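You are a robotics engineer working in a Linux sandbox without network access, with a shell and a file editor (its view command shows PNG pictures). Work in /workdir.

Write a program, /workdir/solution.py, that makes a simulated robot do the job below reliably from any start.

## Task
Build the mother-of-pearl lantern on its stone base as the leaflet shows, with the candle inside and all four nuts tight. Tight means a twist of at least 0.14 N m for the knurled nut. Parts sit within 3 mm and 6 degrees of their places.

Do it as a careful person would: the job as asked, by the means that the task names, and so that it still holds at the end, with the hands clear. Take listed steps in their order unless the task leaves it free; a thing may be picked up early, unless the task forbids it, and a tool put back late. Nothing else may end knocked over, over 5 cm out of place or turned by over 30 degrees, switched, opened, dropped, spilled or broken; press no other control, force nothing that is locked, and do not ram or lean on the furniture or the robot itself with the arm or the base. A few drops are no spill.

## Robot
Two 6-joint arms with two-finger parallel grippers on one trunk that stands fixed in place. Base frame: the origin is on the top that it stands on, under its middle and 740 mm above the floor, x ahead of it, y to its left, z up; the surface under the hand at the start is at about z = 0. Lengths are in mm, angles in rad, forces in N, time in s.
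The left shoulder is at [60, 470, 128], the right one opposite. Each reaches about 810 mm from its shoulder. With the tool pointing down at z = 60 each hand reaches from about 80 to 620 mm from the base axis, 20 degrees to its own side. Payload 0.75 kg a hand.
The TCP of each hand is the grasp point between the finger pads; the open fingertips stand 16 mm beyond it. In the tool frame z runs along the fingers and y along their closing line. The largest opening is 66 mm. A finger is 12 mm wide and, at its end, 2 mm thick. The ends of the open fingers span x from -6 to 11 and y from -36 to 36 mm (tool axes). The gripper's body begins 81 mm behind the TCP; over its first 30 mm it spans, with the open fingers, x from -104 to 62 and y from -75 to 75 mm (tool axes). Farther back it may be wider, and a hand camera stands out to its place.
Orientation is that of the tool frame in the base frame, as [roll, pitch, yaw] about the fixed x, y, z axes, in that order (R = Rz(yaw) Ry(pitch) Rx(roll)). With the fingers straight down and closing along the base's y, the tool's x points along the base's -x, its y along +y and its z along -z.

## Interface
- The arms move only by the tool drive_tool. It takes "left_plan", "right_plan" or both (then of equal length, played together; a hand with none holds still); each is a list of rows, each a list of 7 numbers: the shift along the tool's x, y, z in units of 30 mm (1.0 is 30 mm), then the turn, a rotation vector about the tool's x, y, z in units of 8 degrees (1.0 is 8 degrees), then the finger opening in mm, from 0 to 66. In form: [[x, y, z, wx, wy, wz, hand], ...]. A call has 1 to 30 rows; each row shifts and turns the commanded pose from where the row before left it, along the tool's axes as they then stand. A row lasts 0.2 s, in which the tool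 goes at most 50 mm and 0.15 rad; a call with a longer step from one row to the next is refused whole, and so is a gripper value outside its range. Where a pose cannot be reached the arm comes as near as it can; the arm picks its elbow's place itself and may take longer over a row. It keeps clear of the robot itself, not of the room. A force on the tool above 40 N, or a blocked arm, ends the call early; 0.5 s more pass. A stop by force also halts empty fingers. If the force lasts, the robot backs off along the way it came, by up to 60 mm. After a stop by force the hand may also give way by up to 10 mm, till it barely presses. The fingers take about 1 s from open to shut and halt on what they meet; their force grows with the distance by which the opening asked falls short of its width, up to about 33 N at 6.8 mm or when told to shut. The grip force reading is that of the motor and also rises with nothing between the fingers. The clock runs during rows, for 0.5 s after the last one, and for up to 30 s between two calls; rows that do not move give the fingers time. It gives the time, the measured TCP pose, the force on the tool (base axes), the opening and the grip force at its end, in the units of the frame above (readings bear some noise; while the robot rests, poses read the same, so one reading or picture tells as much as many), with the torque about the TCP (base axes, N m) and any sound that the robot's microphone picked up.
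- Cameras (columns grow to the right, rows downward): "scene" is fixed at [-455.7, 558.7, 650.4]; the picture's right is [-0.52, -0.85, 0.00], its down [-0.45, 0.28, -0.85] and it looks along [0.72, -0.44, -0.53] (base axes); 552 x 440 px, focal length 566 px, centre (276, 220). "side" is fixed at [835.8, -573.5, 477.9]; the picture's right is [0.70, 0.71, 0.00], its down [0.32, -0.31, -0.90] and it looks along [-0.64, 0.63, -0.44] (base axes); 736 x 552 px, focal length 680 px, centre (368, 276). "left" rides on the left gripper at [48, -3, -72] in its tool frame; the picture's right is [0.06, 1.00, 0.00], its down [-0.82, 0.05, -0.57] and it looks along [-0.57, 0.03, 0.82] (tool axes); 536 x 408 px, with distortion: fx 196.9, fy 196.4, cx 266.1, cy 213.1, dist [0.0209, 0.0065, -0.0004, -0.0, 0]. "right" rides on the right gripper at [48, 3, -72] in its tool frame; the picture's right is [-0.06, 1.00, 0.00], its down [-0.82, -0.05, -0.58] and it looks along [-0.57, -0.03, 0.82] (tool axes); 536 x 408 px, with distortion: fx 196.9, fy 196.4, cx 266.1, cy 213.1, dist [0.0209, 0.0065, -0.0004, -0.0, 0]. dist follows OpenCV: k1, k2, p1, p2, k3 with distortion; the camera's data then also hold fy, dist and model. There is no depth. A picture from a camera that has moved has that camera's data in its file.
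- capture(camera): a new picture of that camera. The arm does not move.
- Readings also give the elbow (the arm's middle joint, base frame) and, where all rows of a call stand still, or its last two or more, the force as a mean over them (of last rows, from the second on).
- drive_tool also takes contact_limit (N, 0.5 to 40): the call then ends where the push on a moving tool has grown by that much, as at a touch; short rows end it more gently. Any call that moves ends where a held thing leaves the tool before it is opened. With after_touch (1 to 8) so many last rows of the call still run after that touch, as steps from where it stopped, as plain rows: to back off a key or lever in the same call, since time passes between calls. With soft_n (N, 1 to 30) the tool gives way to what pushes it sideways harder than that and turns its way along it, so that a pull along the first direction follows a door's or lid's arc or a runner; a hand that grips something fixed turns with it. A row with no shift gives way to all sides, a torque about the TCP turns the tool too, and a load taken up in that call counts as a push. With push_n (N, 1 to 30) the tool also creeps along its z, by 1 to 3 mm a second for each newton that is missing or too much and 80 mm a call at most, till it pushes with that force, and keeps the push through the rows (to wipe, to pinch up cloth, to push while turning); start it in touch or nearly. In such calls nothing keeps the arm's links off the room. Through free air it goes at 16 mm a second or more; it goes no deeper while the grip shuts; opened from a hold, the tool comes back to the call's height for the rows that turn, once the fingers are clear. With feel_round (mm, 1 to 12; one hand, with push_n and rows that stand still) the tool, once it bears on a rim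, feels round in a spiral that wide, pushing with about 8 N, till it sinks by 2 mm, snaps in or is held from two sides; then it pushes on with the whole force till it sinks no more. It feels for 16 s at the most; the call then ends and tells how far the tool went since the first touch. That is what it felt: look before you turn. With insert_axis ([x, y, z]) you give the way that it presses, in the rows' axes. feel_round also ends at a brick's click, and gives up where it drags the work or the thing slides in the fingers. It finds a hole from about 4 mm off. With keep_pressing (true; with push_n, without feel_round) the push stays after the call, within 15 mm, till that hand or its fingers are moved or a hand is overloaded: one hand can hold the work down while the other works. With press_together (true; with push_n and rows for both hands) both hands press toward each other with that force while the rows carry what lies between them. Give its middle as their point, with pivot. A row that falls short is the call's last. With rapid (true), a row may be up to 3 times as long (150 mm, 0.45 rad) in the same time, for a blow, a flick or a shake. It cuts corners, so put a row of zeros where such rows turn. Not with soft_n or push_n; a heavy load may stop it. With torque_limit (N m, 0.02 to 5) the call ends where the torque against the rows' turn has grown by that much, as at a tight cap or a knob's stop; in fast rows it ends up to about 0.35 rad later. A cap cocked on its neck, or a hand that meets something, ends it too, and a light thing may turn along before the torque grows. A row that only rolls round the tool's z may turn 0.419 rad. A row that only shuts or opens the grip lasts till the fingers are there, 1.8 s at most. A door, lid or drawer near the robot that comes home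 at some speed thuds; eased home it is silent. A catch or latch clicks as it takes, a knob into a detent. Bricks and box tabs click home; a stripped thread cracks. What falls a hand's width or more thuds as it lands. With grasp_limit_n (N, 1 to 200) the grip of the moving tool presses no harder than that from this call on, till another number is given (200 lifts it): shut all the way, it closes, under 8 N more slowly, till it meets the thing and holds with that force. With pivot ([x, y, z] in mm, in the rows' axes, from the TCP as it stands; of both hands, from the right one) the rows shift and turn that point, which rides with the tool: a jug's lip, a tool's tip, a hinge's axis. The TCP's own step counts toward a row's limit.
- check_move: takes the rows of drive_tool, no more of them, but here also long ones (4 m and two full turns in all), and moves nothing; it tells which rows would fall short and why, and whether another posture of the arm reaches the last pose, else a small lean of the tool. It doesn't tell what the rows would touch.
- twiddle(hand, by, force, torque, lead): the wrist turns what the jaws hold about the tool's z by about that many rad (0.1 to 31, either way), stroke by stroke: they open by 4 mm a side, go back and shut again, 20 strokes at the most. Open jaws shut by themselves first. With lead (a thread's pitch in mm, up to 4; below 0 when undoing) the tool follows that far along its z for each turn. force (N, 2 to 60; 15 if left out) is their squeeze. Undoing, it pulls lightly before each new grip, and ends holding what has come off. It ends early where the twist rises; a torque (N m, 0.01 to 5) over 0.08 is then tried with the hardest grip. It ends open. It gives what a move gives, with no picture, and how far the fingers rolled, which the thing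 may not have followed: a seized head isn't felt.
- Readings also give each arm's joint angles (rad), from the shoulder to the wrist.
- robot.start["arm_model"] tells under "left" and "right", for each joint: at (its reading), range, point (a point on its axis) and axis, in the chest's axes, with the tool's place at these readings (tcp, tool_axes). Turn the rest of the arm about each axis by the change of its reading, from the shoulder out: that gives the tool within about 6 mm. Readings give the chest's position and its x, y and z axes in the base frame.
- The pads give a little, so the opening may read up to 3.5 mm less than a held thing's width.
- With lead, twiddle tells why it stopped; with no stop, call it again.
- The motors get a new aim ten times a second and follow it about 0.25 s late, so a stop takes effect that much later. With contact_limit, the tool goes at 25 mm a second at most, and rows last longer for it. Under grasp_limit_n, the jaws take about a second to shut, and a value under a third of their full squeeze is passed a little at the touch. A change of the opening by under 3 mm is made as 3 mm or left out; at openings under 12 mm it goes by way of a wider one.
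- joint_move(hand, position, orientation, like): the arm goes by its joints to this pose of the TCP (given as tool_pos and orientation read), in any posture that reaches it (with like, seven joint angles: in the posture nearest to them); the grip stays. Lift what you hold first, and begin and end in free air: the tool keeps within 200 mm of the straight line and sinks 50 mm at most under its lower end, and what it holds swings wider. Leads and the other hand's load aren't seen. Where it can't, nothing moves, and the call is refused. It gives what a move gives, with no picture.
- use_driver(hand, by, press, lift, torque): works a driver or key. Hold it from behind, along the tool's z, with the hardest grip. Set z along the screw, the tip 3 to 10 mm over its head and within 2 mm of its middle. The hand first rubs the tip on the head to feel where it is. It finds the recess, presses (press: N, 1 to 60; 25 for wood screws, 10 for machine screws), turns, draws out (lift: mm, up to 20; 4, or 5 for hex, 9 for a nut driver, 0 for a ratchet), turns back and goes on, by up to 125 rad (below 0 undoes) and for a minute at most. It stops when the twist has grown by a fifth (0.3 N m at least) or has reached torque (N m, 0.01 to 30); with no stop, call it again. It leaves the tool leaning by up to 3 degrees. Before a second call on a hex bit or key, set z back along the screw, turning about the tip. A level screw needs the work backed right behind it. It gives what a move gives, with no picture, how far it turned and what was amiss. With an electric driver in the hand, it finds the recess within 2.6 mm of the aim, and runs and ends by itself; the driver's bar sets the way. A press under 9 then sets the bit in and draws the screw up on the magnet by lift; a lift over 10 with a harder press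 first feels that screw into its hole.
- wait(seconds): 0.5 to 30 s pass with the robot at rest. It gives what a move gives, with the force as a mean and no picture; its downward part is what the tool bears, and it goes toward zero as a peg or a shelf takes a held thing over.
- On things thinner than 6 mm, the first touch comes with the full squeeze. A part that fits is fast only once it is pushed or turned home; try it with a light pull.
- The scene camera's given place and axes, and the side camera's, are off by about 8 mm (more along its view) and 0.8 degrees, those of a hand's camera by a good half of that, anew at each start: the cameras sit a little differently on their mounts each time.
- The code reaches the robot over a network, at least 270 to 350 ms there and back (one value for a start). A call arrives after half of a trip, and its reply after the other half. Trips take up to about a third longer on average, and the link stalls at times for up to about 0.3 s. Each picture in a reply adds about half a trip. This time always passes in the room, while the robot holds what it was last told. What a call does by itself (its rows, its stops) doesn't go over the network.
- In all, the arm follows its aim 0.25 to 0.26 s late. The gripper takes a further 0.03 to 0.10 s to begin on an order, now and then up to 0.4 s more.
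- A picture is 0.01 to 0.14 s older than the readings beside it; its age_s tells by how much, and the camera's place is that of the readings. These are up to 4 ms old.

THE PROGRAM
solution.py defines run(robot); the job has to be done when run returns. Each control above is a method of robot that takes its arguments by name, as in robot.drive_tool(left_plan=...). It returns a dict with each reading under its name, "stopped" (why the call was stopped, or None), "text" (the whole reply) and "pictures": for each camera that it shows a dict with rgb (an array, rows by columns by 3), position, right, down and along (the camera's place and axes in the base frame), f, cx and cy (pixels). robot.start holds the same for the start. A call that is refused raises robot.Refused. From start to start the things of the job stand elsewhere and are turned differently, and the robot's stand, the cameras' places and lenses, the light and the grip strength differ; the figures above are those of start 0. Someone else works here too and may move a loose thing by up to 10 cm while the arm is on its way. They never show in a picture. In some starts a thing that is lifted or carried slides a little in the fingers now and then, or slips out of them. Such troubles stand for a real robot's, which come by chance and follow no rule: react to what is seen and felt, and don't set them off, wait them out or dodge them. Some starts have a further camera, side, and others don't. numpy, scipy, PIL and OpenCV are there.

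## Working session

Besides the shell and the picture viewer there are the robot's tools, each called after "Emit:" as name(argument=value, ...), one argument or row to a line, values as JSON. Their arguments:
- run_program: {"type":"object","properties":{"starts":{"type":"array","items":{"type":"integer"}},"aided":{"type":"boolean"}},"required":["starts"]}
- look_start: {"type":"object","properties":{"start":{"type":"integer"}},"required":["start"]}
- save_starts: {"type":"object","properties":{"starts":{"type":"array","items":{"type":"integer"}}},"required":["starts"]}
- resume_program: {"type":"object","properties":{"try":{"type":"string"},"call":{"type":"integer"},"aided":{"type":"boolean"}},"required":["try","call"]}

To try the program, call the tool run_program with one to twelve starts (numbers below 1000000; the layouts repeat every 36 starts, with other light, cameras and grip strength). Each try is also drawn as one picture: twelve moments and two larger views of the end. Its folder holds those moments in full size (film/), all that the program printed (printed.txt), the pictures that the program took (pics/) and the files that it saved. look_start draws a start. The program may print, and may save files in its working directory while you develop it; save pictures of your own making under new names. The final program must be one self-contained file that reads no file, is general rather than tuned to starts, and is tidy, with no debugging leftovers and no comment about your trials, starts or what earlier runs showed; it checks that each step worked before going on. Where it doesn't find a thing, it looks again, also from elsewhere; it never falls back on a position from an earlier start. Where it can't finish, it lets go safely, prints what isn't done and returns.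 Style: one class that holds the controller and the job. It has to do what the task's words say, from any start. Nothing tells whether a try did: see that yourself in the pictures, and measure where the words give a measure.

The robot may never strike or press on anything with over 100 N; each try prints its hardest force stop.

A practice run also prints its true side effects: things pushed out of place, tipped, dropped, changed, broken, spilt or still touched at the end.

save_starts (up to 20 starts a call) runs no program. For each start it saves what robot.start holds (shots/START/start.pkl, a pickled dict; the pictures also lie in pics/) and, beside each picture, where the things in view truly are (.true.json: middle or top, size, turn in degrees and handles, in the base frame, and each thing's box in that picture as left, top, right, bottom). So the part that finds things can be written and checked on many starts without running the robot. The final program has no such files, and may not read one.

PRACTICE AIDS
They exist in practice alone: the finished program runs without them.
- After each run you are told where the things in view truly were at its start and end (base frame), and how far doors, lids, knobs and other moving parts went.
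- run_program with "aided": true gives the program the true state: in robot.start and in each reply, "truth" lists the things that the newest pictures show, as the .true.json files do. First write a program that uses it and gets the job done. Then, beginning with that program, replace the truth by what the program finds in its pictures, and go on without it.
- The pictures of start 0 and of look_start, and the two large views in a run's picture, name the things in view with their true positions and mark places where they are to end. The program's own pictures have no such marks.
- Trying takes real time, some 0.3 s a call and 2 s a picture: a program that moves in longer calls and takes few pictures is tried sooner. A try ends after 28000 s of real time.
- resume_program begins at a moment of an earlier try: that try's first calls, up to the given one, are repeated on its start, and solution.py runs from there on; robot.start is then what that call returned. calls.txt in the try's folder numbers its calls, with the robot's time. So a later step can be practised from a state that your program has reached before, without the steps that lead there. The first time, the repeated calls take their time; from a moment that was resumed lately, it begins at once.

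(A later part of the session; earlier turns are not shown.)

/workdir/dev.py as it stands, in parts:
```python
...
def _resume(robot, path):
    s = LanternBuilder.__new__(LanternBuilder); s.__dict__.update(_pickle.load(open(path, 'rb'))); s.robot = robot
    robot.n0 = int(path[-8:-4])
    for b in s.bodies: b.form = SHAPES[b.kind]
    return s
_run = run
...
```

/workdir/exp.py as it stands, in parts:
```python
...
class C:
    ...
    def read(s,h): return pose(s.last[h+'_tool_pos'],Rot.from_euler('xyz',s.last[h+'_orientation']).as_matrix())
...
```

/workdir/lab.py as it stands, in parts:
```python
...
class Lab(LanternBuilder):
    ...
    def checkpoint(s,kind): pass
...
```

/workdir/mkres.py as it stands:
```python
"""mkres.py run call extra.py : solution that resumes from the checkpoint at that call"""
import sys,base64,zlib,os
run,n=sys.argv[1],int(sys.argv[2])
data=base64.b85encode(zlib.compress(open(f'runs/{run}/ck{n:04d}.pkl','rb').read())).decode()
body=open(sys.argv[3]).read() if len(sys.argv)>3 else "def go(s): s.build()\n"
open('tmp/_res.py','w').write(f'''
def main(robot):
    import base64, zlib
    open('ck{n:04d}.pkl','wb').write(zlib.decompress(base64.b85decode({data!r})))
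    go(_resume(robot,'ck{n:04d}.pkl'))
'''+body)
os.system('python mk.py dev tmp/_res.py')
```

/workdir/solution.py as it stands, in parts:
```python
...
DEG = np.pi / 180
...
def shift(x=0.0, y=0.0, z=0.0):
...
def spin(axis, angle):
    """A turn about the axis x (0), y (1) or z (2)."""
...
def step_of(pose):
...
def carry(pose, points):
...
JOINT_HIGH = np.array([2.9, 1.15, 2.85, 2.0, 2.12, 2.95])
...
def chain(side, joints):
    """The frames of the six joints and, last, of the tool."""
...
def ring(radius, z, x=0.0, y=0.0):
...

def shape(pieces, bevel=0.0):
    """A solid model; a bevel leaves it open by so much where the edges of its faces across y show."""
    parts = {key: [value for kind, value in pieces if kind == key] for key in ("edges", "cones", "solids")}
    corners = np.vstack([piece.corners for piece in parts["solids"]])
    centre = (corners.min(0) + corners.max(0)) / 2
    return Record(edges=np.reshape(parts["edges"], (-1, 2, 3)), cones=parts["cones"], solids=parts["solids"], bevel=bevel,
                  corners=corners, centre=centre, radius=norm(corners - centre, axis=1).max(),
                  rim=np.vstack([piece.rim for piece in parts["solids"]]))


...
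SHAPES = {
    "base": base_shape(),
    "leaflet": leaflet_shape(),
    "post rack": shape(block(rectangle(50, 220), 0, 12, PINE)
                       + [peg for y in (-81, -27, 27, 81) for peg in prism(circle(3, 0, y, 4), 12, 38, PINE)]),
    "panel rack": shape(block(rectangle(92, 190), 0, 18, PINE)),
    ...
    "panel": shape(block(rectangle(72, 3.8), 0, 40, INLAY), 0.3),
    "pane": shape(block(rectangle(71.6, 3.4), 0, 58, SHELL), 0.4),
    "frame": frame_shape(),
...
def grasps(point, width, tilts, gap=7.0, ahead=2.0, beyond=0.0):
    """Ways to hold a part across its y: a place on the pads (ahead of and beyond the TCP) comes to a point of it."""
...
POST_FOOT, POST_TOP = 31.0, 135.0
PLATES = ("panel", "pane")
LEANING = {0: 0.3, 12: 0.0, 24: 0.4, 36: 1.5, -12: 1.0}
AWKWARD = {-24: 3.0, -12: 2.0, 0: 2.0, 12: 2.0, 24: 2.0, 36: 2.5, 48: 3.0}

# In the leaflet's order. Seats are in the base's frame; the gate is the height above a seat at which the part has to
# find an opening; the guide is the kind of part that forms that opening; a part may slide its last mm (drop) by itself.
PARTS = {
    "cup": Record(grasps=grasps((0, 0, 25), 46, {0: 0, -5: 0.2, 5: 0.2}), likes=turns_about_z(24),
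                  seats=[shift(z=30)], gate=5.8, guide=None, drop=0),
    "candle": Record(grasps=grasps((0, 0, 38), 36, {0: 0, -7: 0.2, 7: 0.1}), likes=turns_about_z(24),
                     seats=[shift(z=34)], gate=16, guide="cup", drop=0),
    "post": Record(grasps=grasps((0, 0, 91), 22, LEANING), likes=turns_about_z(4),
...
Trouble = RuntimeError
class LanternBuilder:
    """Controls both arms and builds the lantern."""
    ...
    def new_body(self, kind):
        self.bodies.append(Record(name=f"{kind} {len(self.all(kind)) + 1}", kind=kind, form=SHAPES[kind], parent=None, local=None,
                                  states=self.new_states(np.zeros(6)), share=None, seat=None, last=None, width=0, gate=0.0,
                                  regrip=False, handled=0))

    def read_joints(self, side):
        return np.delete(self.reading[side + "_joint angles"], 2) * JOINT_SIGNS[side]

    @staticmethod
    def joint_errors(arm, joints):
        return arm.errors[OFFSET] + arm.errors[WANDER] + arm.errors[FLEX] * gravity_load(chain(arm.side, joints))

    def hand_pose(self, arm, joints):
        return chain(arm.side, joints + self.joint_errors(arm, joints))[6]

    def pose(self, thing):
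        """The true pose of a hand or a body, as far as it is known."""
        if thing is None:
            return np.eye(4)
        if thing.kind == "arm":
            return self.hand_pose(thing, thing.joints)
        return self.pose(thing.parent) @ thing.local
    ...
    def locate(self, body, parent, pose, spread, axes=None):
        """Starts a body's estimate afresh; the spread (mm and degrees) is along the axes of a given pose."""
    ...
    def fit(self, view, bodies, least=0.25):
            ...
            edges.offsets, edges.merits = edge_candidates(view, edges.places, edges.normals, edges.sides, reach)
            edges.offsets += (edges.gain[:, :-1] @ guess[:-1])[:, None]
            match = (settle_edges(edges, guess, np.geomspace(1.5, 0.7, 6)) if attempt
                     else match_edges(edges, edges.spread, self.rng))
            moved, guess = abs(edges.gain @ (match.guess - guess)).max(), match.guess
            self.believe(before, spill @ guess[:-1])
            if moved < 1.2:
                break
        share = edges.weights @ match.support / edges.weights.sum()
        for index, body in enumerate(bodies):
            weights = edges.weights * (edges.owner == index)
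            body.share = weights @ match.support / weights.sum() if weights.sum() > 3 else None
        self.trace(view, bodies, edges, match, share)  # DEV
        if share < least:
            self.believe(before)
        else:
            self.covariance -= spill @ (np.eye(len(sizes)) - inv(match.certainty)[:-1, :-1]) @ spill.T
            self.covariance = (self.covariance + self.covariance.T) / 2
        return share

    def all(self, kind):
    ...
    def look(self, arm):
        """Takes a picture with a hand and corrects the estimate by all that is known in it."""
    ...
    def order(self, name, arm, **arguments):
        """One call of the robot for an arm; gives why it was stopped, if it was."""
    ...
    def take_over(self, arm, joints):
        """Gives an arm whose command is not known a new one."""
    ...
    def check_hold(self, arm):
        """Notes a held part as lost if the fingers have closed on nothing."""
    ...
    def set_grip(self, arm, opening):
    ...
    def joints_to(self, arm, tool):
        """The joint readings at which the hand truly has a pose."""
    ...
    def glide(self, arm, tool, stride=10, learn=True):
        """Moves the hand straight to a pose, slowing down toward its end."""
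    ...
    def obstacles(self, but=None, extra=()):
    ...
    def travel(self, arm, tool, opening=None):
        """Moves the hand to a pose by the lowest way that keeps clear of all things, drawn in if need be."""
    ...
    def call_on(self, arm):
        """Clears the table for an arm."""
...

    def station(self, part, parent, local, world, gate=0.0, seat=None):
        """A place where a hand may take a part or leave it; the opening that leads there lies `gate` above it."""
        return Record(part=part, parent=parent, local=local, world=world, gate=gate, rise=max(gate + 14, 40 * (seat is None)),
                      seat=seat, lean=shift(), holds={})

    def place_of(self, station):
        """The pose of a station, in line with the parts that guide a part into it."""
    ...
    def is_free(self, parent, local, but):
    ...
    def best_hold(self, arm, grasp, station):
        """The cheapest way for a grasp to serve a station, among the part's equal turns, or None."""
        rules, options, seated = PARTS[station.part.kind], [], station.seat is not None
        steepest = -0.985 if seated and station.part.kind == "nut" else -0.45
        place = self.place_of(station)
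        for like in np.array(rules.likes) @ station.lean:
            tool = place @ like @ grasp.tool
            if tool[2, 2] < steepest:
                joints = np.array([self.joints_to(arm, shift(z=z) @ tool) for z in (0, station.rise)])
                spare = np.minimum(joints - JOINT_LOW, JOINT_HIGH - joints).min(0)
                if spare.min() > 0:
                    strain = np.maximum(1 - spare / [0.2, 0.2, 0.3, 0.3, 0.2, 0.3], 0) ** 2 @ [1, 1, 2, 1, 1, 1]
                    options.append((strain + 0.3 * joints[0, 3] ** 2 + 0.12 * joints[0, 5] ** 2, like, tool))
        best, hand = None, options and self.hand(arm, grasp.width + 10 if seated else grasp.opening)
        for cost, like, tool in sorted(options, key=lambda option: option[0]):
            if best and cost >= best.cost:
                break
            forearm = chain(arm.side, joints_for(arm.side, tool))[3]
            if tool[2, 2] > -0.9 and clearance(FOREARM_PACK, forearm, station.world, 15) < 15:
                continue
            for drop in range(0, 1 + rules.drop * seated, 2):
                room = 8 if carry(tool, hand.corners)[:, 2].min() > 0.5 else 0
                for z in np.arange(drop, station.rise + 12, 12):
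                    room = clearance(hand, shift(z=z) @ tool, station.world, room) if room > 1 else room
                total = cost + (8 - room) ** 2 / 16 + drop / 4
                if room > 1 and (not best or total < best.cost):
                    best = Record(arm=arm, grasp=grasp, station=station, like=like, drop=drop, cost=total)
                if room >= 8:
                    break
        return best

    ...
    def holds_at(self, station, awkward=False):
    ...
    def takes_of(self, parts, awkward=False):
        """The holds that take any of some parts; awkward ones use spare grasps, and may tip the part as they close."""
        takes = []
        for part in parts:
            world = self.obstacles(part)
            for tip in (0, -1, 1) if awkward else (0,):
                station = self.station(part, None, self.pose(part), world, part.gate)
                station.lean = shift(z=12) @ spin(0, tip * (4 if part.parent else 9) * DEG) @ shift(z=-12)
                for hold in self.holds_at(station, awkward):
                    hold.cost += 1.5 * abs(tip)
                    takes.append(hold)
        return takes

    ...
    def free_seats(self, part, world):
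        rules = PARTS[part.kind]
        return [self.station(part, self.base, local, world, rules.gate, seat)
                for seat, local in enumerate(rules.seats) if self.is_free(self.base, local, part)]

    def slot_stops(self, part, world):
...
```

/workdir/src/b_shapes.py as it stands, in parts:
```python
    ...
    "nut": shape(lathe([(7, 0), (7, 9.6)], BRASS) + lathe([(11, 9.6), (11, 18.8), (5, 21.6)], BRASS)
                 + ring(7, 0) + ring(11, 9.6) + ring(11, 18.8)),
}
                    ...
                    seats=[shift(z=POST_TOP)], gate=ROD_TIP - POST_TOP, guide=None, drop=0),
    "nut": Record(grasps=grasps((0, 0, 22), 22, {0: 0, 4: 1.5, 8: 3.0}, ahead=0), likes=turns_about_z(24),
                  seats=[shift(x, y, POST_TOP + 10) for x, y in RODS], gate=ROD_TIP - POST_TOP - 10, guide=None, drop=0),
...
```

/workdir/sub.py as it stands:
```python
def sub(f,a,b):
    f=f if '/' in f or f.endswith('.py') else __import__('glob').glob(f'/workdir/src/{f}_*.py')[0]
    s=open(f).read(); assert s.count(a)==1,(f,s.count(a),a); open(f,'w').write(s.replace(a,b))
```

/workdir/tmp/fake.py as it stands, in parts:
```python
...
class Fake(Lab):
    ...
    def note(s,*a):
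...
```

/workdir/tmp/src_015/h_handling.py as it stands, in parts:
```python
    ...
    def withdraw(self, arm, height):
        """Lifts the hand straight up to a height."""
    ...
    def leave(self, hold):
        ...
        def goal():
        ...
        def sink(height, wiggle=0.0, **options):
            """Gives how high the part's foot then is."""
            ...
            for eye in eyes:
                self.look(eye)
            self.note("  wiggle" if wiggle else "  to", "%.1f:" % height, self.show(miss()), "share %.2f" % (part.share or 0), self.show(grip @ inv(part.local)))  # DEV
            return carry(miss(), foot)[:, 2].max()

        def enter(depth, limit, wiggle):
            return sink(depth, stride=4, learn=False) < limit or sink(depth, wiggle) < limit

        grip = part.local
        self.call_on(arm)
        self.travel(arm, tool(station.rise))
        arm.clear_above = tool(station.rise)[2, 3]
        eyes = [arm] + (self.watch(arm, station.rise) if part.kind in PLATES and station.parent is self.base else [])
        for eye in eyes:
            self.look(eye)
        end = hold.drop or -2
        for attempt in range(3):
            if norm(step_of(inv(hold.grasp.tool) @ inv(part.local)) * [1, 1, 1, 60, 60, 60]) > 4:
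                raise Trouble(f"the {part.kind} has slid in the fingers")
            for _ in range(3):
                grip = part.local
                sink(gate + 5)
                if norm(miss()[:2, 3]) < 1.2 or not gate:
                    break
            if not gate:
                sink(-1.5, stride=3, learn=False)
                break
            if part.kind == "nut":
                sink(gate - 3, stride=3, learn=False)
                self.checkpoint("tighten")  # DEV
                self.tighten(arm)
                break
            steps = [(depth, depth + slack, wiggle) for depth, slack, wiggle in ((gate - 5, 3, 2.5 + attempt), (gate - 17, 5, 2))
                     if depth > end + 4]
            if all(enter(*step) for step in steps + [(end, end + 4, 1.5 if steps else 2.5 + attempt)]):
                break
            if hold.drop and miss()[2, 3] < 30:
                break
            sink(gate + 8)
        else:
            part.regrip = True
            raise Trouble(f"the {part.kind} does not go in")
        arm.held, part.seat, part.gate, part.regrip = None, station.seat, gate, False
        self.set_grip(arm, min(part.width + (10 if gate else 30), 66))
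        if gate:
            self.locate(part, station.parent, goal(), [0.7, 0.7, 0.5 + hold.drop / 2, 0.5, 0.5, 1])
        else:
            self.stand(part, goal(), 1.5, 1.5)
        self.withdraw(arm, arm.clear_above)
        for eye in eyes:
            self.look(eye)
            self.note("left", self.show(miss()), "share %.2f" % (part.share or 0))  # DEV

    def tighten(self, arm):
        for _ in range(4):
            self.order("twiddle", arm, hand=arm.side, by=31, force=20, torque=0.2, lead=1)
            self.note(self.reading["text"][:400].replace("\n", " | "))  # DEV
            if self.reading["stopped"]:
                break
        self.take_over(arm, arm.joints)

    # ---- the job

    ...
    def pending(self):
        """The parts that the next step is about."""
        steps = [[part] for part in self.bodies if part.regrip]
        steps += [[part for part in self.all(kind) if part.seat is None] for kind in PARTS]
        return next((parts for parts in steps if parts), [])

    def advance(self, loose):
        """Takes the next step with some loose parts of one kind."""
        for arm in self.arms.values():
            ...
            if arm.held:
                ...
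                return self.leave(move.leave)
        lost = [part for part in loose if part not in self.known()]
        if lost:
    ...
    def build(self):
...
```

```bash
cd /workdir; python - <<'E'
from sub import sub
sub('b','grasps((0, 0, 22), 22, {0: 0, 4: 1.5, 8: 3.0}, ahead=0)','grasps((0, 0, 22), 22, {0: 0}, ahead=0)')
sub('b','''def shape(pieces, bevel=0.0):
    """A solid model; a bevel leaves it open by so much where the edges of its faces across y show."""''','''def shape(pieces, bevel=0.0, contrast=1.0):
    """A solid model; a bevel leaves it open by so much where the edges of its faces across y show."""''')
sub('b','''solids=parts["solids"], bevel=bevel,
                  corners=corners,''','''solids=parts["solids"], bevel=bevel,
                  contrast=contrast, corners=corners,''')
sub('b','ring(11, 9.6) + ring(11, 18.8)),','ring(11, 9.6) + ring(11, 18.8), contrast=0.6),')
sub('b','''SHELL), 0.4),''','''SHELL), 0.4, 0.8),''')
sub('d','''        share = edges.weights @ match.support / edges.weights.sum()
        for index, body in enumerate(bodies):
            weights = edges.weights * (edges.owner == index)
            body.share = weights @ match.support / weights.sum() if weights.sum() > 3 else None''','''        support = match.support / np.array([body.form.contrast for body in bodies])[edges.owner]
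        share = edges.weights @ support / edges.weights.sum()
        for index, body in enumerate(bodies):
            weights = edges.weights * (edges.owner == index)
            body.share = weights @ support / weights.sum() if weights.sum() > 3 else None''')
sub('d','regrip=False, handled=0))','regrip=False, handled=0, slack=False))')
sub('g','''    def station(self, part, parent, local, world, gate=0.0, seat=None):
        """A place where a hand may take a part or leave it; the opening that leads there lies `gate` above it."""
        return Record(part=part, parent=parent, local=local, world=world, gate=gate, rise=max(gate + 14, 40 * (seat is None)),
                      seat=seat, lean=shift(), holds={})
''','''    @staticmethod
    def station(part, parent, local, world, gate=0.0, seat=None, lean=shift(), cost=0.0):
        """A place where a hand may take a part or leave it; the opening that leads there lies `gate` above it."""
        return Record(part=part, parent=parent, local=local, world=world, gate=gate, rise=max(gate + 14, 40 * (seat is None)),
                      seat=seat, lean=lean, cost=cost, holds={})
''')
sub('g','''        steepest = -0.985 if seated and station.part.kind == "nut" else -0.45
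''','''        if seated and station.part.kind == "nut" and (grasp.tool[2, 2] > -0.995 or norm(grasp.tool[:2, 3]) > 3.5):
            return None
''')
sub('g','if tool[2, 2] < steepest:','if tool[2, 2] < -0.45:')
sub('g','total = cost + (8 - room)','total = station.cost + cost + (8 - room)')
sub('g','''                station = self.station(part, None, self.pose(part), world, part.gate)
                station.lean = shift(z=12) @ spin(0, tip * (4 if part.parent else 9) * DEG) @ shift(z=-12)
                for hold in self.holds_at(station, awkward):
                    hold.cost += 1.5 * abs(tip)
                    takes.append(hold)
''','''                lean = shift(z=12) @ spin(0, tip * (4 if part.parent else 9) * DEG) @ shift(z=-12)
                takes += self.holds_at(self.station(part, None, self.pose(part), world, part.gate, None, lean, 1.5 * abs(tip)), awkward)
''')
sub('g','''        rules = PARTS[part.kind]
        return [self.station(part, self.base, local, world, rules.gate, seat)
                for seat, local in enumerate(rules.seats) if self.is_free(self.base, local, part)]
''','''        """The seats that are open to a part; a nut may lean a little for a far rod."""
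        rules = PARTS[part.kind]
        return [self.station(part, self.base, local, world, rules.gate, seat, spin(1, -lean * DEG), lean / 3)
                for seat, local in enumerate(rules.seats) if self.is_free(self.base, local, part)
                for lean in ((0, 2, 4, 6, 8) if part.kind == "nut" else (0,))]
''')
sub('h','''        grip = part.local
        self.call_on(arm)
''','''        grip = part.local
        if part.kind == "nut":
            self.wind_back(hold)
        self.call_on(arm)
''')
sub('h','''                sink(gate - 3, stride=3, learn=False)
                self.checkpoint("tighten")  # DEV
                self.tighten(arm)
                break
            steps = [(depth, depth + slack, wiggle) for depth, slack, wiggle in ((gate - 5, 3, 2.5 + attempt), (gate - 17, 5, 2))
                     if depth > end + 4]
            if all(enter(*step) for step in steps + [(end, end + 4, 1.5 if steps else 2.5 + attempt)]):
                break
            if hold.drop and miss()[2, 3] < 30:
                break
''','''                enter(gate - 4.5, gate - 0.7, 1.5 + attempt / 2)
                if self.catch_thread(arm, goal()):
                    break
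            else:
                steps = [(depth, depth + slack, wiggle) for depth, slack, wiggle in ((gate - 5, 3, 2.5 + attempt), (gate - 17, 5, 2))
                         if depth > end + 4]
                if all(enter(*step) for step in steps + [(end, end + 4, 1.5 if steps else 2.5 + attempt)]):
                    break
                if hold.drop and miss()[2, 3] < 30:
                    break
''')
sub('h','''        if gate:
            self.locate(part, station.parent, goal(), [0.7, 0.7, 0.5 + hold.drop / 2, 0.5, 0.5, 1])
''','''        if part.kind == "nut" and gate:
            part.slack = True
            self.locate(part, self.base, self.place_of(station) @ shift(z=THREAD), [0.3, 0.3, 1, 0.5, 0.5, 0])
        elif gate:
            self.locate(part, station.parent, goal(), [0.7, 0.7, 0.5 + hold.drop / 2, 0.5, 0.5, 1])
''')
s=open('src/h_handling.py').read()
a=s.index('    def tighten(self, arm):'); b=s.index('    # ---- the job')
s=s[:a]+'''    # ---- screwing

    def wind_back(self, hold):
        """Turns a hold about the nut's axis to where the wrist begins a stroke."""
        wrist = self.joints_to(hold.arm, self.place_of(hold.station) @ hold.like @ hold.grasp.tool)[5]
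        hold.like = hold.like @ spin(2, wrist + STROKE)

    def roll(self, arm, wrist, **limits):
        """Turns the wrist alone to an angle; gives whether that was stopped."""
        count = int(abs(wrist - arm.aim[5]) / 0.2) + 1
        row = [0.0] * 5 + [float(wrist - arm.aim[5]) / count / (8 * DEG), arm.grip]
        stopped = self.order("drive_tool", arm, **{arm.side + "_plan": [row] * count}, **limits)
        self.note("  roll %.2f -> %.3f" % (wrist, arm.joints[5]), arm.opening, self.reading[arm.side + "_ft_force"], "twist %.2f" % self.twist(arm), stopped or "")  # DEV
        arm.aim = np.r_[arm.aim[:5], wrist]
        if stopped:
            self.take_over(arm, arm.joints)
        self.check_hold(arm)
        return bool(stopped)

    def twist(self, arm):
        """The torque that opposes screwing in."""
        return -chain(arm.side, arm.joints)[6][:3, 2] @ self.reading[arm.side + "_torque"]

    def catch_thread(self, arm, seat):
        """Gives the nut on its rod a first stroke and tries it with a light pull; turns back if it is not fast."""
        jammed = self.roll(arm, STROKE, torque_limit=0.12)
        if not jammed:
            self.glide(arm, shift(z=9) @ self.pose(arm), 3, learn=False)
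            self.look(arm)
            self.note("  pulled", self.show(inv(seat) @ self.pose(arm.held)))  # DEV
            if self.pose(arm.held)[2, 3] - seat[2, 3] < THREAD + 3.5:
                return True
        self.roll(arm, -STROKE)
        return False

    def firm_up(self, arm):
        """Turns the wrist on in small steps; gives whether the nut is tight."""
        twists = []
        while len(twists) < 12 and arm.aim[5] < JOINT_HIGH[5]:
            self.roll(arm, arm.aim[5] + 0.03)
            twists.append(self.twist(arm))
            if min(twists[-2:]) > TIGHT_TWIST:
                return True
        return False

    def screw_down(self, nut):
        """Turns a nut down its rod, stroke by stroke, until it is tight."""
        stations = [station for station in self.free_seats(nut, self.obstacles(nut)) if station.seat == nut.seat]
        hold = min((hold for station in stations for hold in self.holds_at(station)), key=lambda hold: hold.cost, default=None)
        if not hold:
            raise Trouble("no hand gets at a nut on its rod")
        self.wind_back(hold)
        arm = hold.arm

        def tool(rise=0.0):
            knurl = shift(*carry(self.pose(nut), [0, 0, KNURL])) @ self.place_of(hold.station) @ shift(*-self.place_of(hold.station)[:3, 3])
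            return shift(z=rise) @ knurl @ hold.like @ shift(z=-KNURL) @ hold.grasp.tool

        self.call_on(arm)
        self.travel(arm, tool(25), hold.grasp.opening)
        arm.clear_above = tool(25)[2, 3]
        self.look(arm)
        for _ in range(12):
            for _ in range(4):
                miss = step_of(inv(tool()) @ self.pose(arm))
                self.note("  nut at %.1f" % (nut.local[2, 3] - hold.station.local[2, 3]), "share %.2f" % (nut.share or 0), miss[:3].round(1))  # DEV
                if norm(miss[:2]) < 1.8 and abs(miss[2]) < 2.8:
                    break
                self.glide(arm, tool(), 5)
                self.look(arm)
            self.set_grip(arm, 0)
            if abs(arm.opening - nut.width) > 2.5:
                self.set_grip(arm, hold.grasp.opening)
                raise Trouble("the fingers did not get the nut on its rod")
            begin = arm.joints[5]
            tight = self.roll(arm, STROKE, torque_limit=0.12) and self.firm_up(arm)
            height = max(nut.local[2, 3] - hold.station.local[2, 3] - PITCH * (arm.joints[5] - begin) / (2 * np.pi), 0)
            self.set_grip(arm, hold.grasp.opening)
            self.locate(nut, self.base, self.pose(self.base) @ shift(*nut.local[:2, 3], hold.station.local[2, 3] + height), [0.3, 0.3, 0.5, 0.5, 0.5, 0])
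            self.roll(arm, -STROKE)
            self.look(arm)
            if tight:
                nut.slack = False
                self.note("  tight at %.1f" % (nut.local[2, 3] - hold.station.local[2, 3]))  # DEV
                return self.withdraw(arm, arm.clear_above)
        raise Trouble("a nut does not come tight")

'''+s[b:]
open('src/h_handling.py','w').write(s)
sub('h','''            knurl = shift(*carry(self.pose(nut), [0, 0, KNURL])) @ self.place_of(hold.station) @ shift(*-self.place_of(hold.station)[:3, 3])
            return shift(z=rise) @ knurl @ hold.like @ shift(z=-KNURL) @ hold.grasp.tool
''','''            knurl = self.pose(self.base) @ shift(*nut.local[:3, 3]) @ shift(z=KNURL + rise)
            return knurl @ hold.like @ shift(z=-KNURL) @ hold.grasp.tool
''')
sub('h','steps = [[part] for part in self.bodies if part.regrip]','steps = [[part] for part in self.bodies if part.regrip or part.slack]')
sub('h','''        lost = [part for part in loose''','''        if loose[0].slack:
            return self.screw_down(loose[0])
        lost = [part for part in loose''')
sub('b','''PLATES = ("panel", "pane")
''','''PLATES = ("panel", "pane")

# A nut: the height of its knurl, the thread's length and pitch, the wrist's turn to either side in a stroke, and the
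# twist to reach, which leaves room for the wrist's friction above the 0.14 N m that are asked.
KNURL, THREAD, PITCH, STROKE, TIGHT_TWIST = 14.0, 5.5, 1.0, 2.7, 0.25
''')
s=open('dev.py').read()
s=s.replace("    for b in s.bodies: b.form = SHAPES[b.kind]\n","    for b in s.bodies: b.form = SHAPES[b.kind]; b.__dict__.setdefault('slack', False)\n")
open('dev.py','w').write(s)
E
cat > tmp/x1.py <<'E'
_fu = LanternBuilder.firm_up
_cnt = []
def probe(s, arm):
    _cnt.append(1)
    if len(_cnt) != 2: return _fu(s, arm)
    for k in range(25):
        if arm.aim[5] > 2.9: break
        s.roll(arm, arm.aim[5] + (0.03 if k < 15 else 0.08))
        extra = [l for l in s.reading['text'].split('\n') if not l.startswith(('left', 'right', 'chest', 'time'))]
        if extra: print(extra)
    return s.twist(arm) > 0.2
LanternBuilder.firm_up = probe
def go(s): s.build()
E
python mkres.py 015_start7 943 tmp/x1.py; python -c "import ast;ast.parse(open('solution.py').read())"
```

```text
(no output)
```

Emit:
resume_program(
  try="015_start7",
  call=943,
)

```text
start 7: the program ran to its end; ended at 2677 s after 407 calls; force stops 0; side effects: none; picture: runs/017_start7/film.png
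truly, at the start (base frame, mm): candle cup middle [184.0, 255.0, 10.0], turned -113.0 degrees; pillar candle middle [139.0, 342.0, 20.0], turned 43.0 degrees; corner post middle [174.0, 164.0, 64.0], turned -111.0 degrees; corner post middle [155.0, 114.0, 64.0], turned -111.0 degrees; corner post middle [136.0, 63.0, 64.0], turned -111.0 degrees; corner post middle [117.0, 13.0, 64.0], turned -111.0 degrees; carved panel middle [306.0, 243.0, 25.0], turned 5.0 degrees; carved panel middle [310.0, 198.0, 25.0], turned 5.0 degrees; carved panel middle [314.0, 152.0, 25.0], turned 5.0 degrees; carved panel middle [318.0, 106.0, 25.0], turned 5.0 degrees; shell pane middle [354.0, -229.0, 34.0], turned 1.0 degrees; shell pane middle [355.0, -275.0, 34.0], turned 1.0 degrees; shell pane middle [356.0, -321.0, 34.0], turned 1.0 degrees; shell pane middle [357.0, -367.0, 34.0], turned 1.0 degrees; top frame middle [355.0, -550.0, 19.0], turned -69.0 degrees; copper cowl middle [514.0, 214.0, 26.0], turned -155.0 degrees
truly, at the end (base frame, mm): corner post middle [380.0, -78.0, 83.0], turned -98.0 degrees; corner post middle [280.0, -152.0, 83.0], turned -98.0 degrees; corner post middle [293.0, -65.0, 83.0], turned -98.0 degrees; corner post middle [368.0, -164.0, 83.0], turned 172.0 degrees; carved panel middle [287.0, -108.0, 56.0], turned -98.0 degrees; carved panel middle [337.0, -71.0, 56.0], turned 171.0 degrees; carved panel middle [324.0, -158.0, 56.0], turned 172.0 degrees; carved panel middle [374.0, -121.0, 56.0], turned -99.0 degrees; shell pane middle [337.0, -72.0, 105.0], turned -8.0 degrees; shell pane middle [374.0, -121.0, 105.0], turned 81.0 degrees; shell pane middle [287.0, -109.0, 105.0], turned 82.0 degrees; top frame middle [330.0, -115.0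, 140.0], turned -8.0 degrees; copper cowl middle [330.0, -116.0, 162.0], turned 136.0 degrees; knurled nut middle [280.0, -152.0, 155.0], turned -123.0 degrees; knurled nut middle [380.0, -77.0, 155.0], turned -8.0 degrees; knurled nut middle [367.0, -164.0, 155.0], turned 138.0 degrees
. -80.   0.] seat None q [-1.34  0.85  0.83 -0.04  1.47 -0.06] cost 0.0 drop 0
1319   to 5.0: (-0.2 -1.1 4.5 | -0.0 0.0 0.0) share 0.69 (-0.0 -0.0 0.1 | 0.0 0.0 -0.0)
1321   to -1.5: (0.4 -0.9 -0.5 | -0.0 0.1 -0.0) share 0.69 (-0.1 -0.0 0.2 | 0.1 -0.1 -0.0)
1324 left (0.3 -0.9 0.0 | 0.0 0.0 0.0) share 0.71
1324 TAKE cowl 1 right tilt 0 [179. -81.   0.] seat None q [1.27 0.31 1.79 0.02 1.06 0.02] cost 0.0 drop 0
1333 take miss [ 0.1 -0.6 -0.2] [-0.1  0.1 -0.1] share 0.53
1334 gripped 16.6 of 18.4 33.5
1336 held (-0.6 -0.1 0.4 | 0.0 0.7 0.0) share 0.64
1336 LEAVE cowl 1 right tilt 1 [ 330. -115.  138.] seat 0 q [0.91 0.29 1.32 0.02 1.52 0.06] cost 0.0 drop 0
1341   to 12.4: (0.0 -0.4 10.5 | -0.0 0.5 -0.0) share 0.54 (0.1 0.0 -0.1 | 0.0 -0.2 0.1)
1343   to 2.4: (-0.2 -0.8 2.8 | -0.0 0.7 -0.0) share 0.51 (0.4 0.0 -0.2 | 0.0 -0.6 0.0)
1345   to -2.0: (-0.7 -0.7 -0.2 | 0.0 0.5 0.0) share 0.38 (0.3 0.1 -0.4 | 0.1 -0.5 0.1)
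1348 left (-0.6 -0.6 -0.2 | 0.2 0.1 0.1) share 0.47
calls 407 cpu 30
```

```bash
cd /workdir; cat runs/017_start7/printed.txt | cut -c1-130 | grep -v "roll -2.70" | sed 's/stopped in row \([0-9]*\).*/STOP row \1/' | head -230
```

```text
 943 TAKE nut 3 right tilt 0 [ 539. -394.    0.] seat None q [ 0.15  0.57  1.44  0.02  1.14 -0.06] cost 0.0 drop 0
 948 take miss [-0.4 -0.4 -1.1] [ 0.  -0.  -0.1] share 0.92
 949 gripped 20.7 of 22.0 33.3
 951 held (0.0 0.1 0.5 | 0.2 0.1 0.0) share 0.61
 951 LEAVE nut 3 right tilt 0 [375. -56. 145.] seat 2 q [ 0.91  0.61  0.87  0.03  1.67 -0.08] cost 0.2 drop 0
 957   to 13.5: (-0.9 -1.4 13.6 | -0.3 -0.2 0.1) share 0.43 (0.1 0.0 -0.2 | -0.1 0.3 0.0)
 959   to 13.5: (-0.6 0.4 15.1 | -0.0 0.8 0.1) share 0.40 (-0.3 0.0 0.4 | -0.0 -0.5 0.0)
 961   to 4.0: (0.8 0.3 6.9 | -0.0 -0.1 -0.0) share 0.32 (-0.0 0.0 -0.1 | -0.0 0.2 0.0)
 962   roll 2.70 -> 2.691 20.7 [13.8, 16.4, 1.4] twist 0.02 
 964   pulled (1.2 0.4 5.9 | 0.2 -0.2 50.9)
 967 left (0.2 0.1 6.5 | 0.2 0.1 149.8) share 0.58
 972   nut at 6.2 share 0.49 [  2.6   0.1 -24.8]
 974   nut at 5.9 share 0.48 [ 1.7 -0.9  0.7]
 976   nut at 5.8 share 0.54 [ 1.1 -0.7  1.1]
 978   roll 2.70 -> 2.691 20.7 [-6.7, -8.1, -9.5] twist 0.05 
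 981   nut at 4.8 share 0.60 [ 0.6 -0.7 -5.2]
 983   nut at 4.8 share 0.55 [ 1.8 -1.3  8.1]
 985   nut at 4.8 share 0.50 [-1.3 -0.3  6.1]
 987   nut at 4.7 share 0.55 [ 0.5 -1.   2.2]
 989   roll 2.70 -> 2.691 20.4 [11.6, 15.2, 0.4] twist 0.07 
 992   nut at 3.7 share 0.55 [ 0.2 -1.1 -4.8]
 994   nut at 3.7 share 0.51 [ 0.9 -1.5  3. ]
 996   nut at 3.6 share 0.49 [ 0.1 -0.7  0.6]
 998   roll 2.70 -> 2.691 20.4 [1.9, 0.2, -3.9] twist 0.02 
1001   nut at 2.7 share 0.53 [-1.3 -1.5 -5. ]
1003   nut at 2.7 share 0.41 [ 0.7 -0.7  6.5]
1005   nut at 2.5 share 0.39 [ 2.1 -1.1 -3. ]
1007   nut at 2.5 share 0.45 [-0.1 -0.2 -1.7]
1009   roll 2.70 -> 2.695 20.4 [11.2, 13.8, 0.6] twist 0.01 
1012   nut at 1.6 share 0.58 [-2.1 -0.8 -4.6]
1014   nut at 1.7 share 0.45 [ 0.5 -0.3  2.9]
1016   nut at 1.6 share 0.57 [ 2.6 -0.8 -6.5]
1018   nut at 1.6 share 0.44 [ 1.1 -0.1 -3.2]
1022   roll 2.70 -> 2.695 20.4 [15.2, 17.7, 3.9] twist 0.02 
1025   nut at 0.9 share 0.55 [-0.4 -1.3 -3.3]
1027   nut at 0.9 share 0.45 [ 1.3 -0.5  1.6]
1029   roll 2.70 -> 2.690 20.4 [4.3, 5.9, 8.7] twist 0.07 
1032   nut at 0.2 share 0.43 [ 2.9 -0.8  1.1]
1034   nut at 0.1 share 0.40 [0.3 0.4 0.3]
1036   roll 2.70 -> -2.190 20.4 [-3.8, -3.4, 0.3] twist -0.24 STOP row 3
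1038   roll -2.16 -> -2.183 20.4 [16.4, 19.3, 9.7] twist 0.26 
1041   tight at 0.1
1042 TAKE nut 4 right tilt 0 [ 185. -190.    0.] seat None q [ 1.14  0.08  2.23  0.02  0.84 -0.11] cost 0.0 drop 0
1048 take miss [3.5 1.  0.2] [-0.  -0.  -0.3] share 0.79
1050 take miss [0.8 1.2 0.5] [-0.  -0.1 -0. ] share 0.79
1051 gripped 20.4 of 22.0 33.1
1053 held (-0.8 0.1 0.3 | 0.2 0.8 -0.0) share 0.60
1053 LEAVE nut 4 right tilt 1 [ 288. -146.  145.] seat 0 q [0.95 0.13 1.62 0.02 1.39 0.28] cost 0.2 drop 0
1059   to 13.5: (2.8 1.6 13.0 | -0.3 -0.6 0.4) share 0.59 (0.0 -0.0 -0.1 | -0.1 0.4 0.0)
1061   to 13.5: (0.1 -0.1 12.1 | -0.1 -0.0 -0.0) share 0.55 (-0.0 0.0 0.0 | -0.1 -0.0 -0.0)
1063   to 4.0: (1.1 0.0 5.7 | -0.3 -0.2 -0.0) share 0.55 (-0.1 -0.0 -0.1 | -0.1 0.3 -0.0)
1064   roll 2.70 -> 2.693 20.7 [3.1, 1.0, 8.8] twist 0.07 
1066   pulled (1.6 1.0 5.8 | 0.6 -1.3 51.6)
1069 left (0.4 0.2 6.0 | 0.3 0.2 144.0) share 0.66
1074   nut at 5.5 share 0.71 [ -1.6  -0.5 -25.3]
1076   nut at 5.4 share 0.84 [-1.6  0.6  0.5]
1078   roll 2.70 -> 2.690 20.4 [1.1, -2.5, 6.6] twist 0.04 
1081   nut at 4.9 share 0.85 [-1.2 -0.2  2.1]
1083   roll 2.70 -> 2.688 20.7 [1.1, 0.5, 3.2] twist 0.09 
1086   nut at 3.8 share 0.83 [-1.  -0.3  2.9]
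1088   nut at 3.7 share 0.86 [-0.1  0.  -1.7]
1090   roll 2.70 -> 2.684 20.7 [-1.1, 0.2, -5.3] twist 0.04 
1093   nut at 2.4 share 0.85 [ 1.2 -0.8 -7.1]
1095   nut at 2.4 share 0.79 [-0.3 -0.3 -0.7]
1097   roll 2.70 -> 2.684 20.7 [-0.2, -1.5, 2.4] twist 0.03 
1100   nut at 1.5 share 0.77 [-1.7  0.7  1.9]
1102   nut at 1.5 share 0.81 [ 1.1 -1.1 -1.7]
1104   roll 2.70 -> 2.684 20.7 [4.8, 6.6, -0.5] twist 0.04 
1107   nut at 0.6 share 0.82 [ 1.1  0.1 -5.9]
1109   nut at 0.6 share 0.77 [-1.3  0.2 -0.1]
1111   roll 2.70 -> 2.683 20.7 [-4.0, -8.1, 0.2] twist 0.12 
1114   nut at -0.1 share 0.72 [-1.1  0.7  2.4]
1116   roll 2.70 -> -2.367 20.7 [-4.2, -2.9, -3.2] twist -0.18 STOP row 3
1118   roll -2.34 -> -2.349 20.7 [3.1, 1.6, 0.5] twist 0.22 
1119   roll -2.31 -> -2.323 20.7 [6.8, 6.7, 6.4] twist 0.23 
1120   roll -2.28 -> -2.295 20.7 [1.8, 1.9, 1.5] twist 0.27 
1121   roll -2.25 -> -2.267 20.7 [5.1, 6.3, 4.6] twist 0.28 
1122   roll -2.22 -> -2.241 20.7 [6.0, 6.0, 4.6] twist 0.32 
1123   roll -2.19 -> -2.206 20.7 [-0.2, -2.4, -2.1] twist 0.31 
1124   roll -2.16 -> -2.178 20.7 [3.9, 6.3, 5.3] twist 0.34 
1125   roll -2.13 -> -2.152 20.7 [-1.5, -3.8, -4.7] twist 0.36 
1126   roll -2.10 -> -2.117 20.7 [-0.3, -2.3, -3.8] twist 0.31 
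1127   roll -2.07 -> -2.096 20.7 [-2.0, -3.0, -5.3] twist 0.34 
1128   roll -2.04 -> -2.063 20.4 [-1.8, -1.6, -5.8] twist 0.33 
1129   roll -2.01 -> -2.025 20.4 [1.2, -2.3, -2.7] twist 0.35 
1130   roll -1.98 -> -2.002 20.4 [4.5, 4.2, 4.1] twist 0.35 
1131   roll -1.95 -> -1.970 20.4 [-2.9, -4.1, -5.4] twist 0.30 
1132   roll -1.92 -> -1.934 20.4 [-4.3, -5.3, -7.7] twist 0.29 
1133   roll -1.84 -> -1.859 20.7 [-3.9, -3.3, -6.9] twist 0.23 
1134   roll -1.76 -> -1.784 20.7 [-1.3, -0.5, -4.0] twist 0.32 
1135   roll -1.68 -> -1.702 20.4 [-2.4, 1.8, -5.4] twist 0.38 
1136   roll -1.60 -> -1.620 20.4 [-0.8, 2.1, -2.1] twist 0.27 
1137   roll -1.52 -> -1.538 20.7 [-0.2, 2.0, -0.4] twist 0.21 
1138   roll -1.44 -> -1.459 20.7 [-0.8, 2.2, -1.6] twist 0.32 
1139   roll -1.36 -> -1.382 20.7 [0.7, 2.4, -1.7] twist 0.39 
1140   roll -1.28 -> -1.299 20.4 [4.2, 6.6, 2.5] twist 0.27 
1141   roll -1.20 -> -1.222 20.7 [-2.9, -1.7, -8.4] twist 0.23 
1142   roll -1.12 -> -1.143 20.7 [1.7, 2.1, -2.9] twist 0.34 
1145   tight at -0.0
1146 TAKE nut 2 right tilt 0 [ 370. -441.    0.] seat None q [ 0.08  0.09  2.21  0.02  0.85 -0.12] cost 0.0 drop 0
1152 take miss [-0.7  0.5  0.8] [ 0.   0.  -0.2] share 0.84
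1153 gripped 20.4 of 22.0 32.5
1155 held (0.1 0.1 -1.1 | 0.0 0.0 0.0) share 0.61
1155 LEAVE nut 2 right tilt 0 [292. -62. 145.] seat 3 q [1.05 0.39 1.24 0.02 1.52 0.14] cost 0.8 drop 0
1161   to 13.5: (-0.0 -0.4 13.7 | -0.0 -0.4 -0.0) share 0.51 (-0.1 0.0 -0.0 | -0.1 0.6 0.0)
1163   to 4.0: (0.9 0.1 5.9 | -0.2 -0.7 -0.0) share 0.53 (-0.0 0.0 -0.1 | -0.2 0.8 0.0)
1164   roll 2.70 -> 2.690 20.7 [2.9, 5.6, 13.8] twist 0.02 
1166   pulled (0.5 0.6 5.7 | -0.0 -1.1 51.9)
1169 left (0.1 0.0 6.1 | 0.0 -0.1 137.4) share 0.67
1174   nut at 5.8 share 0.66 [  1.5   0.8 -24.9]
1176   nut at 5.9 share 0.78 [ 0.7  1.  -1. ]
1178   roll 2.70 -> 2.683 20.4 [6.7, 10.8, 0.4] twist 0.03 
1181   nut at 5.0 share 0.81 [-0.1  0.5 -2.6]
1183   roll 2.70 -> 2.686 20.4 [-3.3, -5.5, -5.1] twist 0.06 
1186   nut at 4.3 share 0.87 [ 1.   0.  -4.8]
1188   nut at 4.2 share 0.75 [0.6 0.2 1.5]
1190   roll 2.70 -> 2.686 20.4 [-3.5, -6.3, 3.0] twist 0.05 
1193   nut at 3.2 share 0.61 [-0.2  1.3  7.6]
1195   nut at 3.1 share 0.70 [1.2 1.3 1.4]
1197   roll 2.70 -> 2.686 20.4 [1.6, 2.2, -3.6] twist 0.03 
1200   nut at 2.1 share 0.74 [ 1.8  0.9 -3.6]
1202   nut at 2.1 share 0.69 [1.2 1.  2.4]
1204   roll 2.70 -> 2.681 20.7 [-7.0, -9.1, -0.3] twist 0.03 
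1207   nut at 1.3 share 0.62 [-0.5  1.4  4.7]
1209   nut at 1.3 share 0.67 [ 0.6  1.  -1. ]
1211   roll 2.70 -> 2.684 20.7 [-3.2, -1.1, -5.3] twist 0.04 
1214   nut at 0.5 share 0.70 [ 1.8  0.2 -3.9]
1216   nut at 0.5 share 0.68 [ 1.1  0.4 -0.2]
1218   roll 2.70 -> -2.295 20.7 [1.5, 2.7, 1.7] twist -0.26 STOP row 3
1220   roll -2.26 -> -2.281 20.7 [2.7, 4.3, -0.3] twist 0.25 
1223   tight at 0.6
1224 TAKE nut 1 right tilt 0 [ 450. -278.    0.] seat None q [ 0.45  0.42  1.69  0.02  1.03 -0.28] cost 0.0 drop 0
1230 take miss [ 1.2 -0.4 -1.9] [0.  0.1 0.2] share 0.68
1232 take miss [-0.5  0.1 -0.9] [ 0.1 -0.3 -0. ] share 0.67
1233 gripped 20.7 of 22.0 33.0
1235 held (0.5 0.0 0.6 | 0.3 0.8 0.0) share 0.44
1235 LEAVE nut 1 right tilt 1 [ 371. -160.  145.] seat 1 q [0.77 0.27 1.41 0.03 1.45 0.14] cost 0.3 drop 0
1240   to 13.5: (1.2 -0.3 13.5 | -0.1 -0.1 0.0) share 0.43 (-0.1 -0.0 0.1 | -0.0 -0.0 -0.0)
1242   to 13.5: (0.7 -0.7 12.6 | -0.1 -0.2 0.0) share 0.43 (0.1 -0.0 -0.2 | 0.0 0.3 -0.0)
1244   to 4.0: (-0.7 -1.0 8.3 | -0.0 0.9 0.2) share 0.37 (-0.2 -0.0 0.3 | 0.1 -0.6 0.0)
1246   wiggle 4.0: (7.3 0.6 -2.7 | 0.3 4.2 0.2) share 0.40 (9.0 0.0 -8.1 | 0.3 -4.1 0.4)
1247   roll 2.70 -> 2.693 20.7 [-3.6, -5.0, 4.5] twist 0.07 
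1249   pulled (6.9 5.2 -2.2 | -1.6 3.8 52.1)
1252 left (0.6 0.4 6.4 | 0.3 0.3 152.3) share 0.75
1257   nut at 6.3 share 0.58 [  0.9  -0.2 -26.7]
1259   nut at 6.0 share 0.61 [ 1.2 -0.   1.4]
1261   roll 2.70 -> 2.690 20.7 [-7.2, -8.1, -3.4] twist 0.06 
1264   nut at 4.9 share 0.67 [ 0.7 -0.   3.2]
1266   nut at 4.9 share 0.60 [0.1 0.3 0.4]
1268   roll 2.70 -> 2.697 20.7 [2.7, 1.3, 0.8] twist 0.07 
1271   nut at 4.5 share 0.59 [ 0.5 -0.1 -1.3]
1273   roll 2.70 -> 2.688 20.7 [8.4, 7.5, -0.7] twist 0.06 
1276   nut at 3.3 share 0.63 [ 0.9 -0.4 -5. ]
1278   nut at 3.2 share 0.58 [ 0.4  0.2 -0.7]
1280   roll 2.70 -> 2.693 20.7 [-3.7, -5.7, -1.0] twist 0.07 
1283   nut at 2.2 share 0.60 [-0.8  0.2  2.1]
1285   roll 2.70 -> 2.693 20.4 [-1.1, -2.1, 0.8] twist 0.01 
1288   nut at 1.2 share 0.53 [-0.6 -0.4  2.6]
1290   roll 2.70 -> 2.691 20.4 [-0.8, -0.7, 1.6] twist 0.05 
1293   nut at 0.4 share 0.60 [1.1 0.1 2.9]
1295   nut at 0.4 share 0.61 [0.3 0.3 0.7]
1297   roll 2.70 -> -2.251 20.4 [-4.8, -3.8, 0.3] twist -0.21 STOP row 3
1299   roll -2.22 -> -2.243 20.4 [-4.0, -4.8, -1.2] twist 0.29 
1302   tight at 0.2
1303 TAKE cowl 1 left tilt 0 [516. 214.   0.] seat None q [-0.49  0.67  1.17 -0.04  1.31  0.  ] cost 0.0 drop 0
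1311 take miss [-0.3 -1.1 -1. ] [-0.2 -0.1  0.1] share 0.70
1312 gripped 16.6 of 18.4 32.9
1314 held (-0.0 0.0 0.7 | 0.1 -0.0 -0.0) share 0.74
1314 LEAVE cowl 1 left tilt -0 [180. -80.   0.] seat None q [-1.34  0.85  0.83 -0.04  1.47 -0.06] cost 0.0 drop 0
1319   to 5.0: (-0.2 -1.1 4.5 | -0.0 0.0 0.0) share 0.69 (-0.0 -0.0 0.1 | 0.0 0.0 -0.0)
1321   to -1.5: (0.4 -0.9 -0.5 | -0.0 0.1 -0.0) share 0.69 (-0.1 -0.0 0.2 | 0.1 -0.1 -0.0)
1324 left (0.3 -0.9 0.0 | 0.0 0.0 0.0) share 0.71
1324 TAKE cowl 1 right tilt 0 [179. -81.   0.] seat None q [1.27 0.31 1.79 0.02 1.06 0.02] cost 0.0 drop 0
1333 take miss [ 0.1 -0.6 -0.2] [-0.1  0.1 -0.1] share 0.53
1334 gripped 16.6 of 18.4 33.5
1336 held (-0.6 -0.1 0.4 | 0.0 0.7 0.0) share 0.64
1336 LEAVE cowl 1 right tilt 1 [ 330. -115.  138.] seat 0 q [0.91 0.29 1.32 0.02 1.52 0.06] cost 0.0 drop 0
1341   to 12.4: (0.0 -0.4 10.5 | -0.0 0.5 -0.0) share 0.54 (0.1 0.0 -0.1 | 0.0 -0.2 0.1)
1343   to 2.4: (-0.2 -0.8 2.8 | -0.0 0.7 -0.0) share 0.51 (0.4 0.0 -0.2 | 0.0 -0.6 0.0)
1345   to -2.0: (-0.7 -0.7 -0.2 | 0.0 0.5 0.0) share 0.38 (0.3 0.1 -0.4 | 0.1 -0.5 0.1)
1348 left (-0.6 -0.6 -0.2 | 0.2 0.1 0.1) share 0.47
calls 407 cpu 30                                                                                                                  
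```

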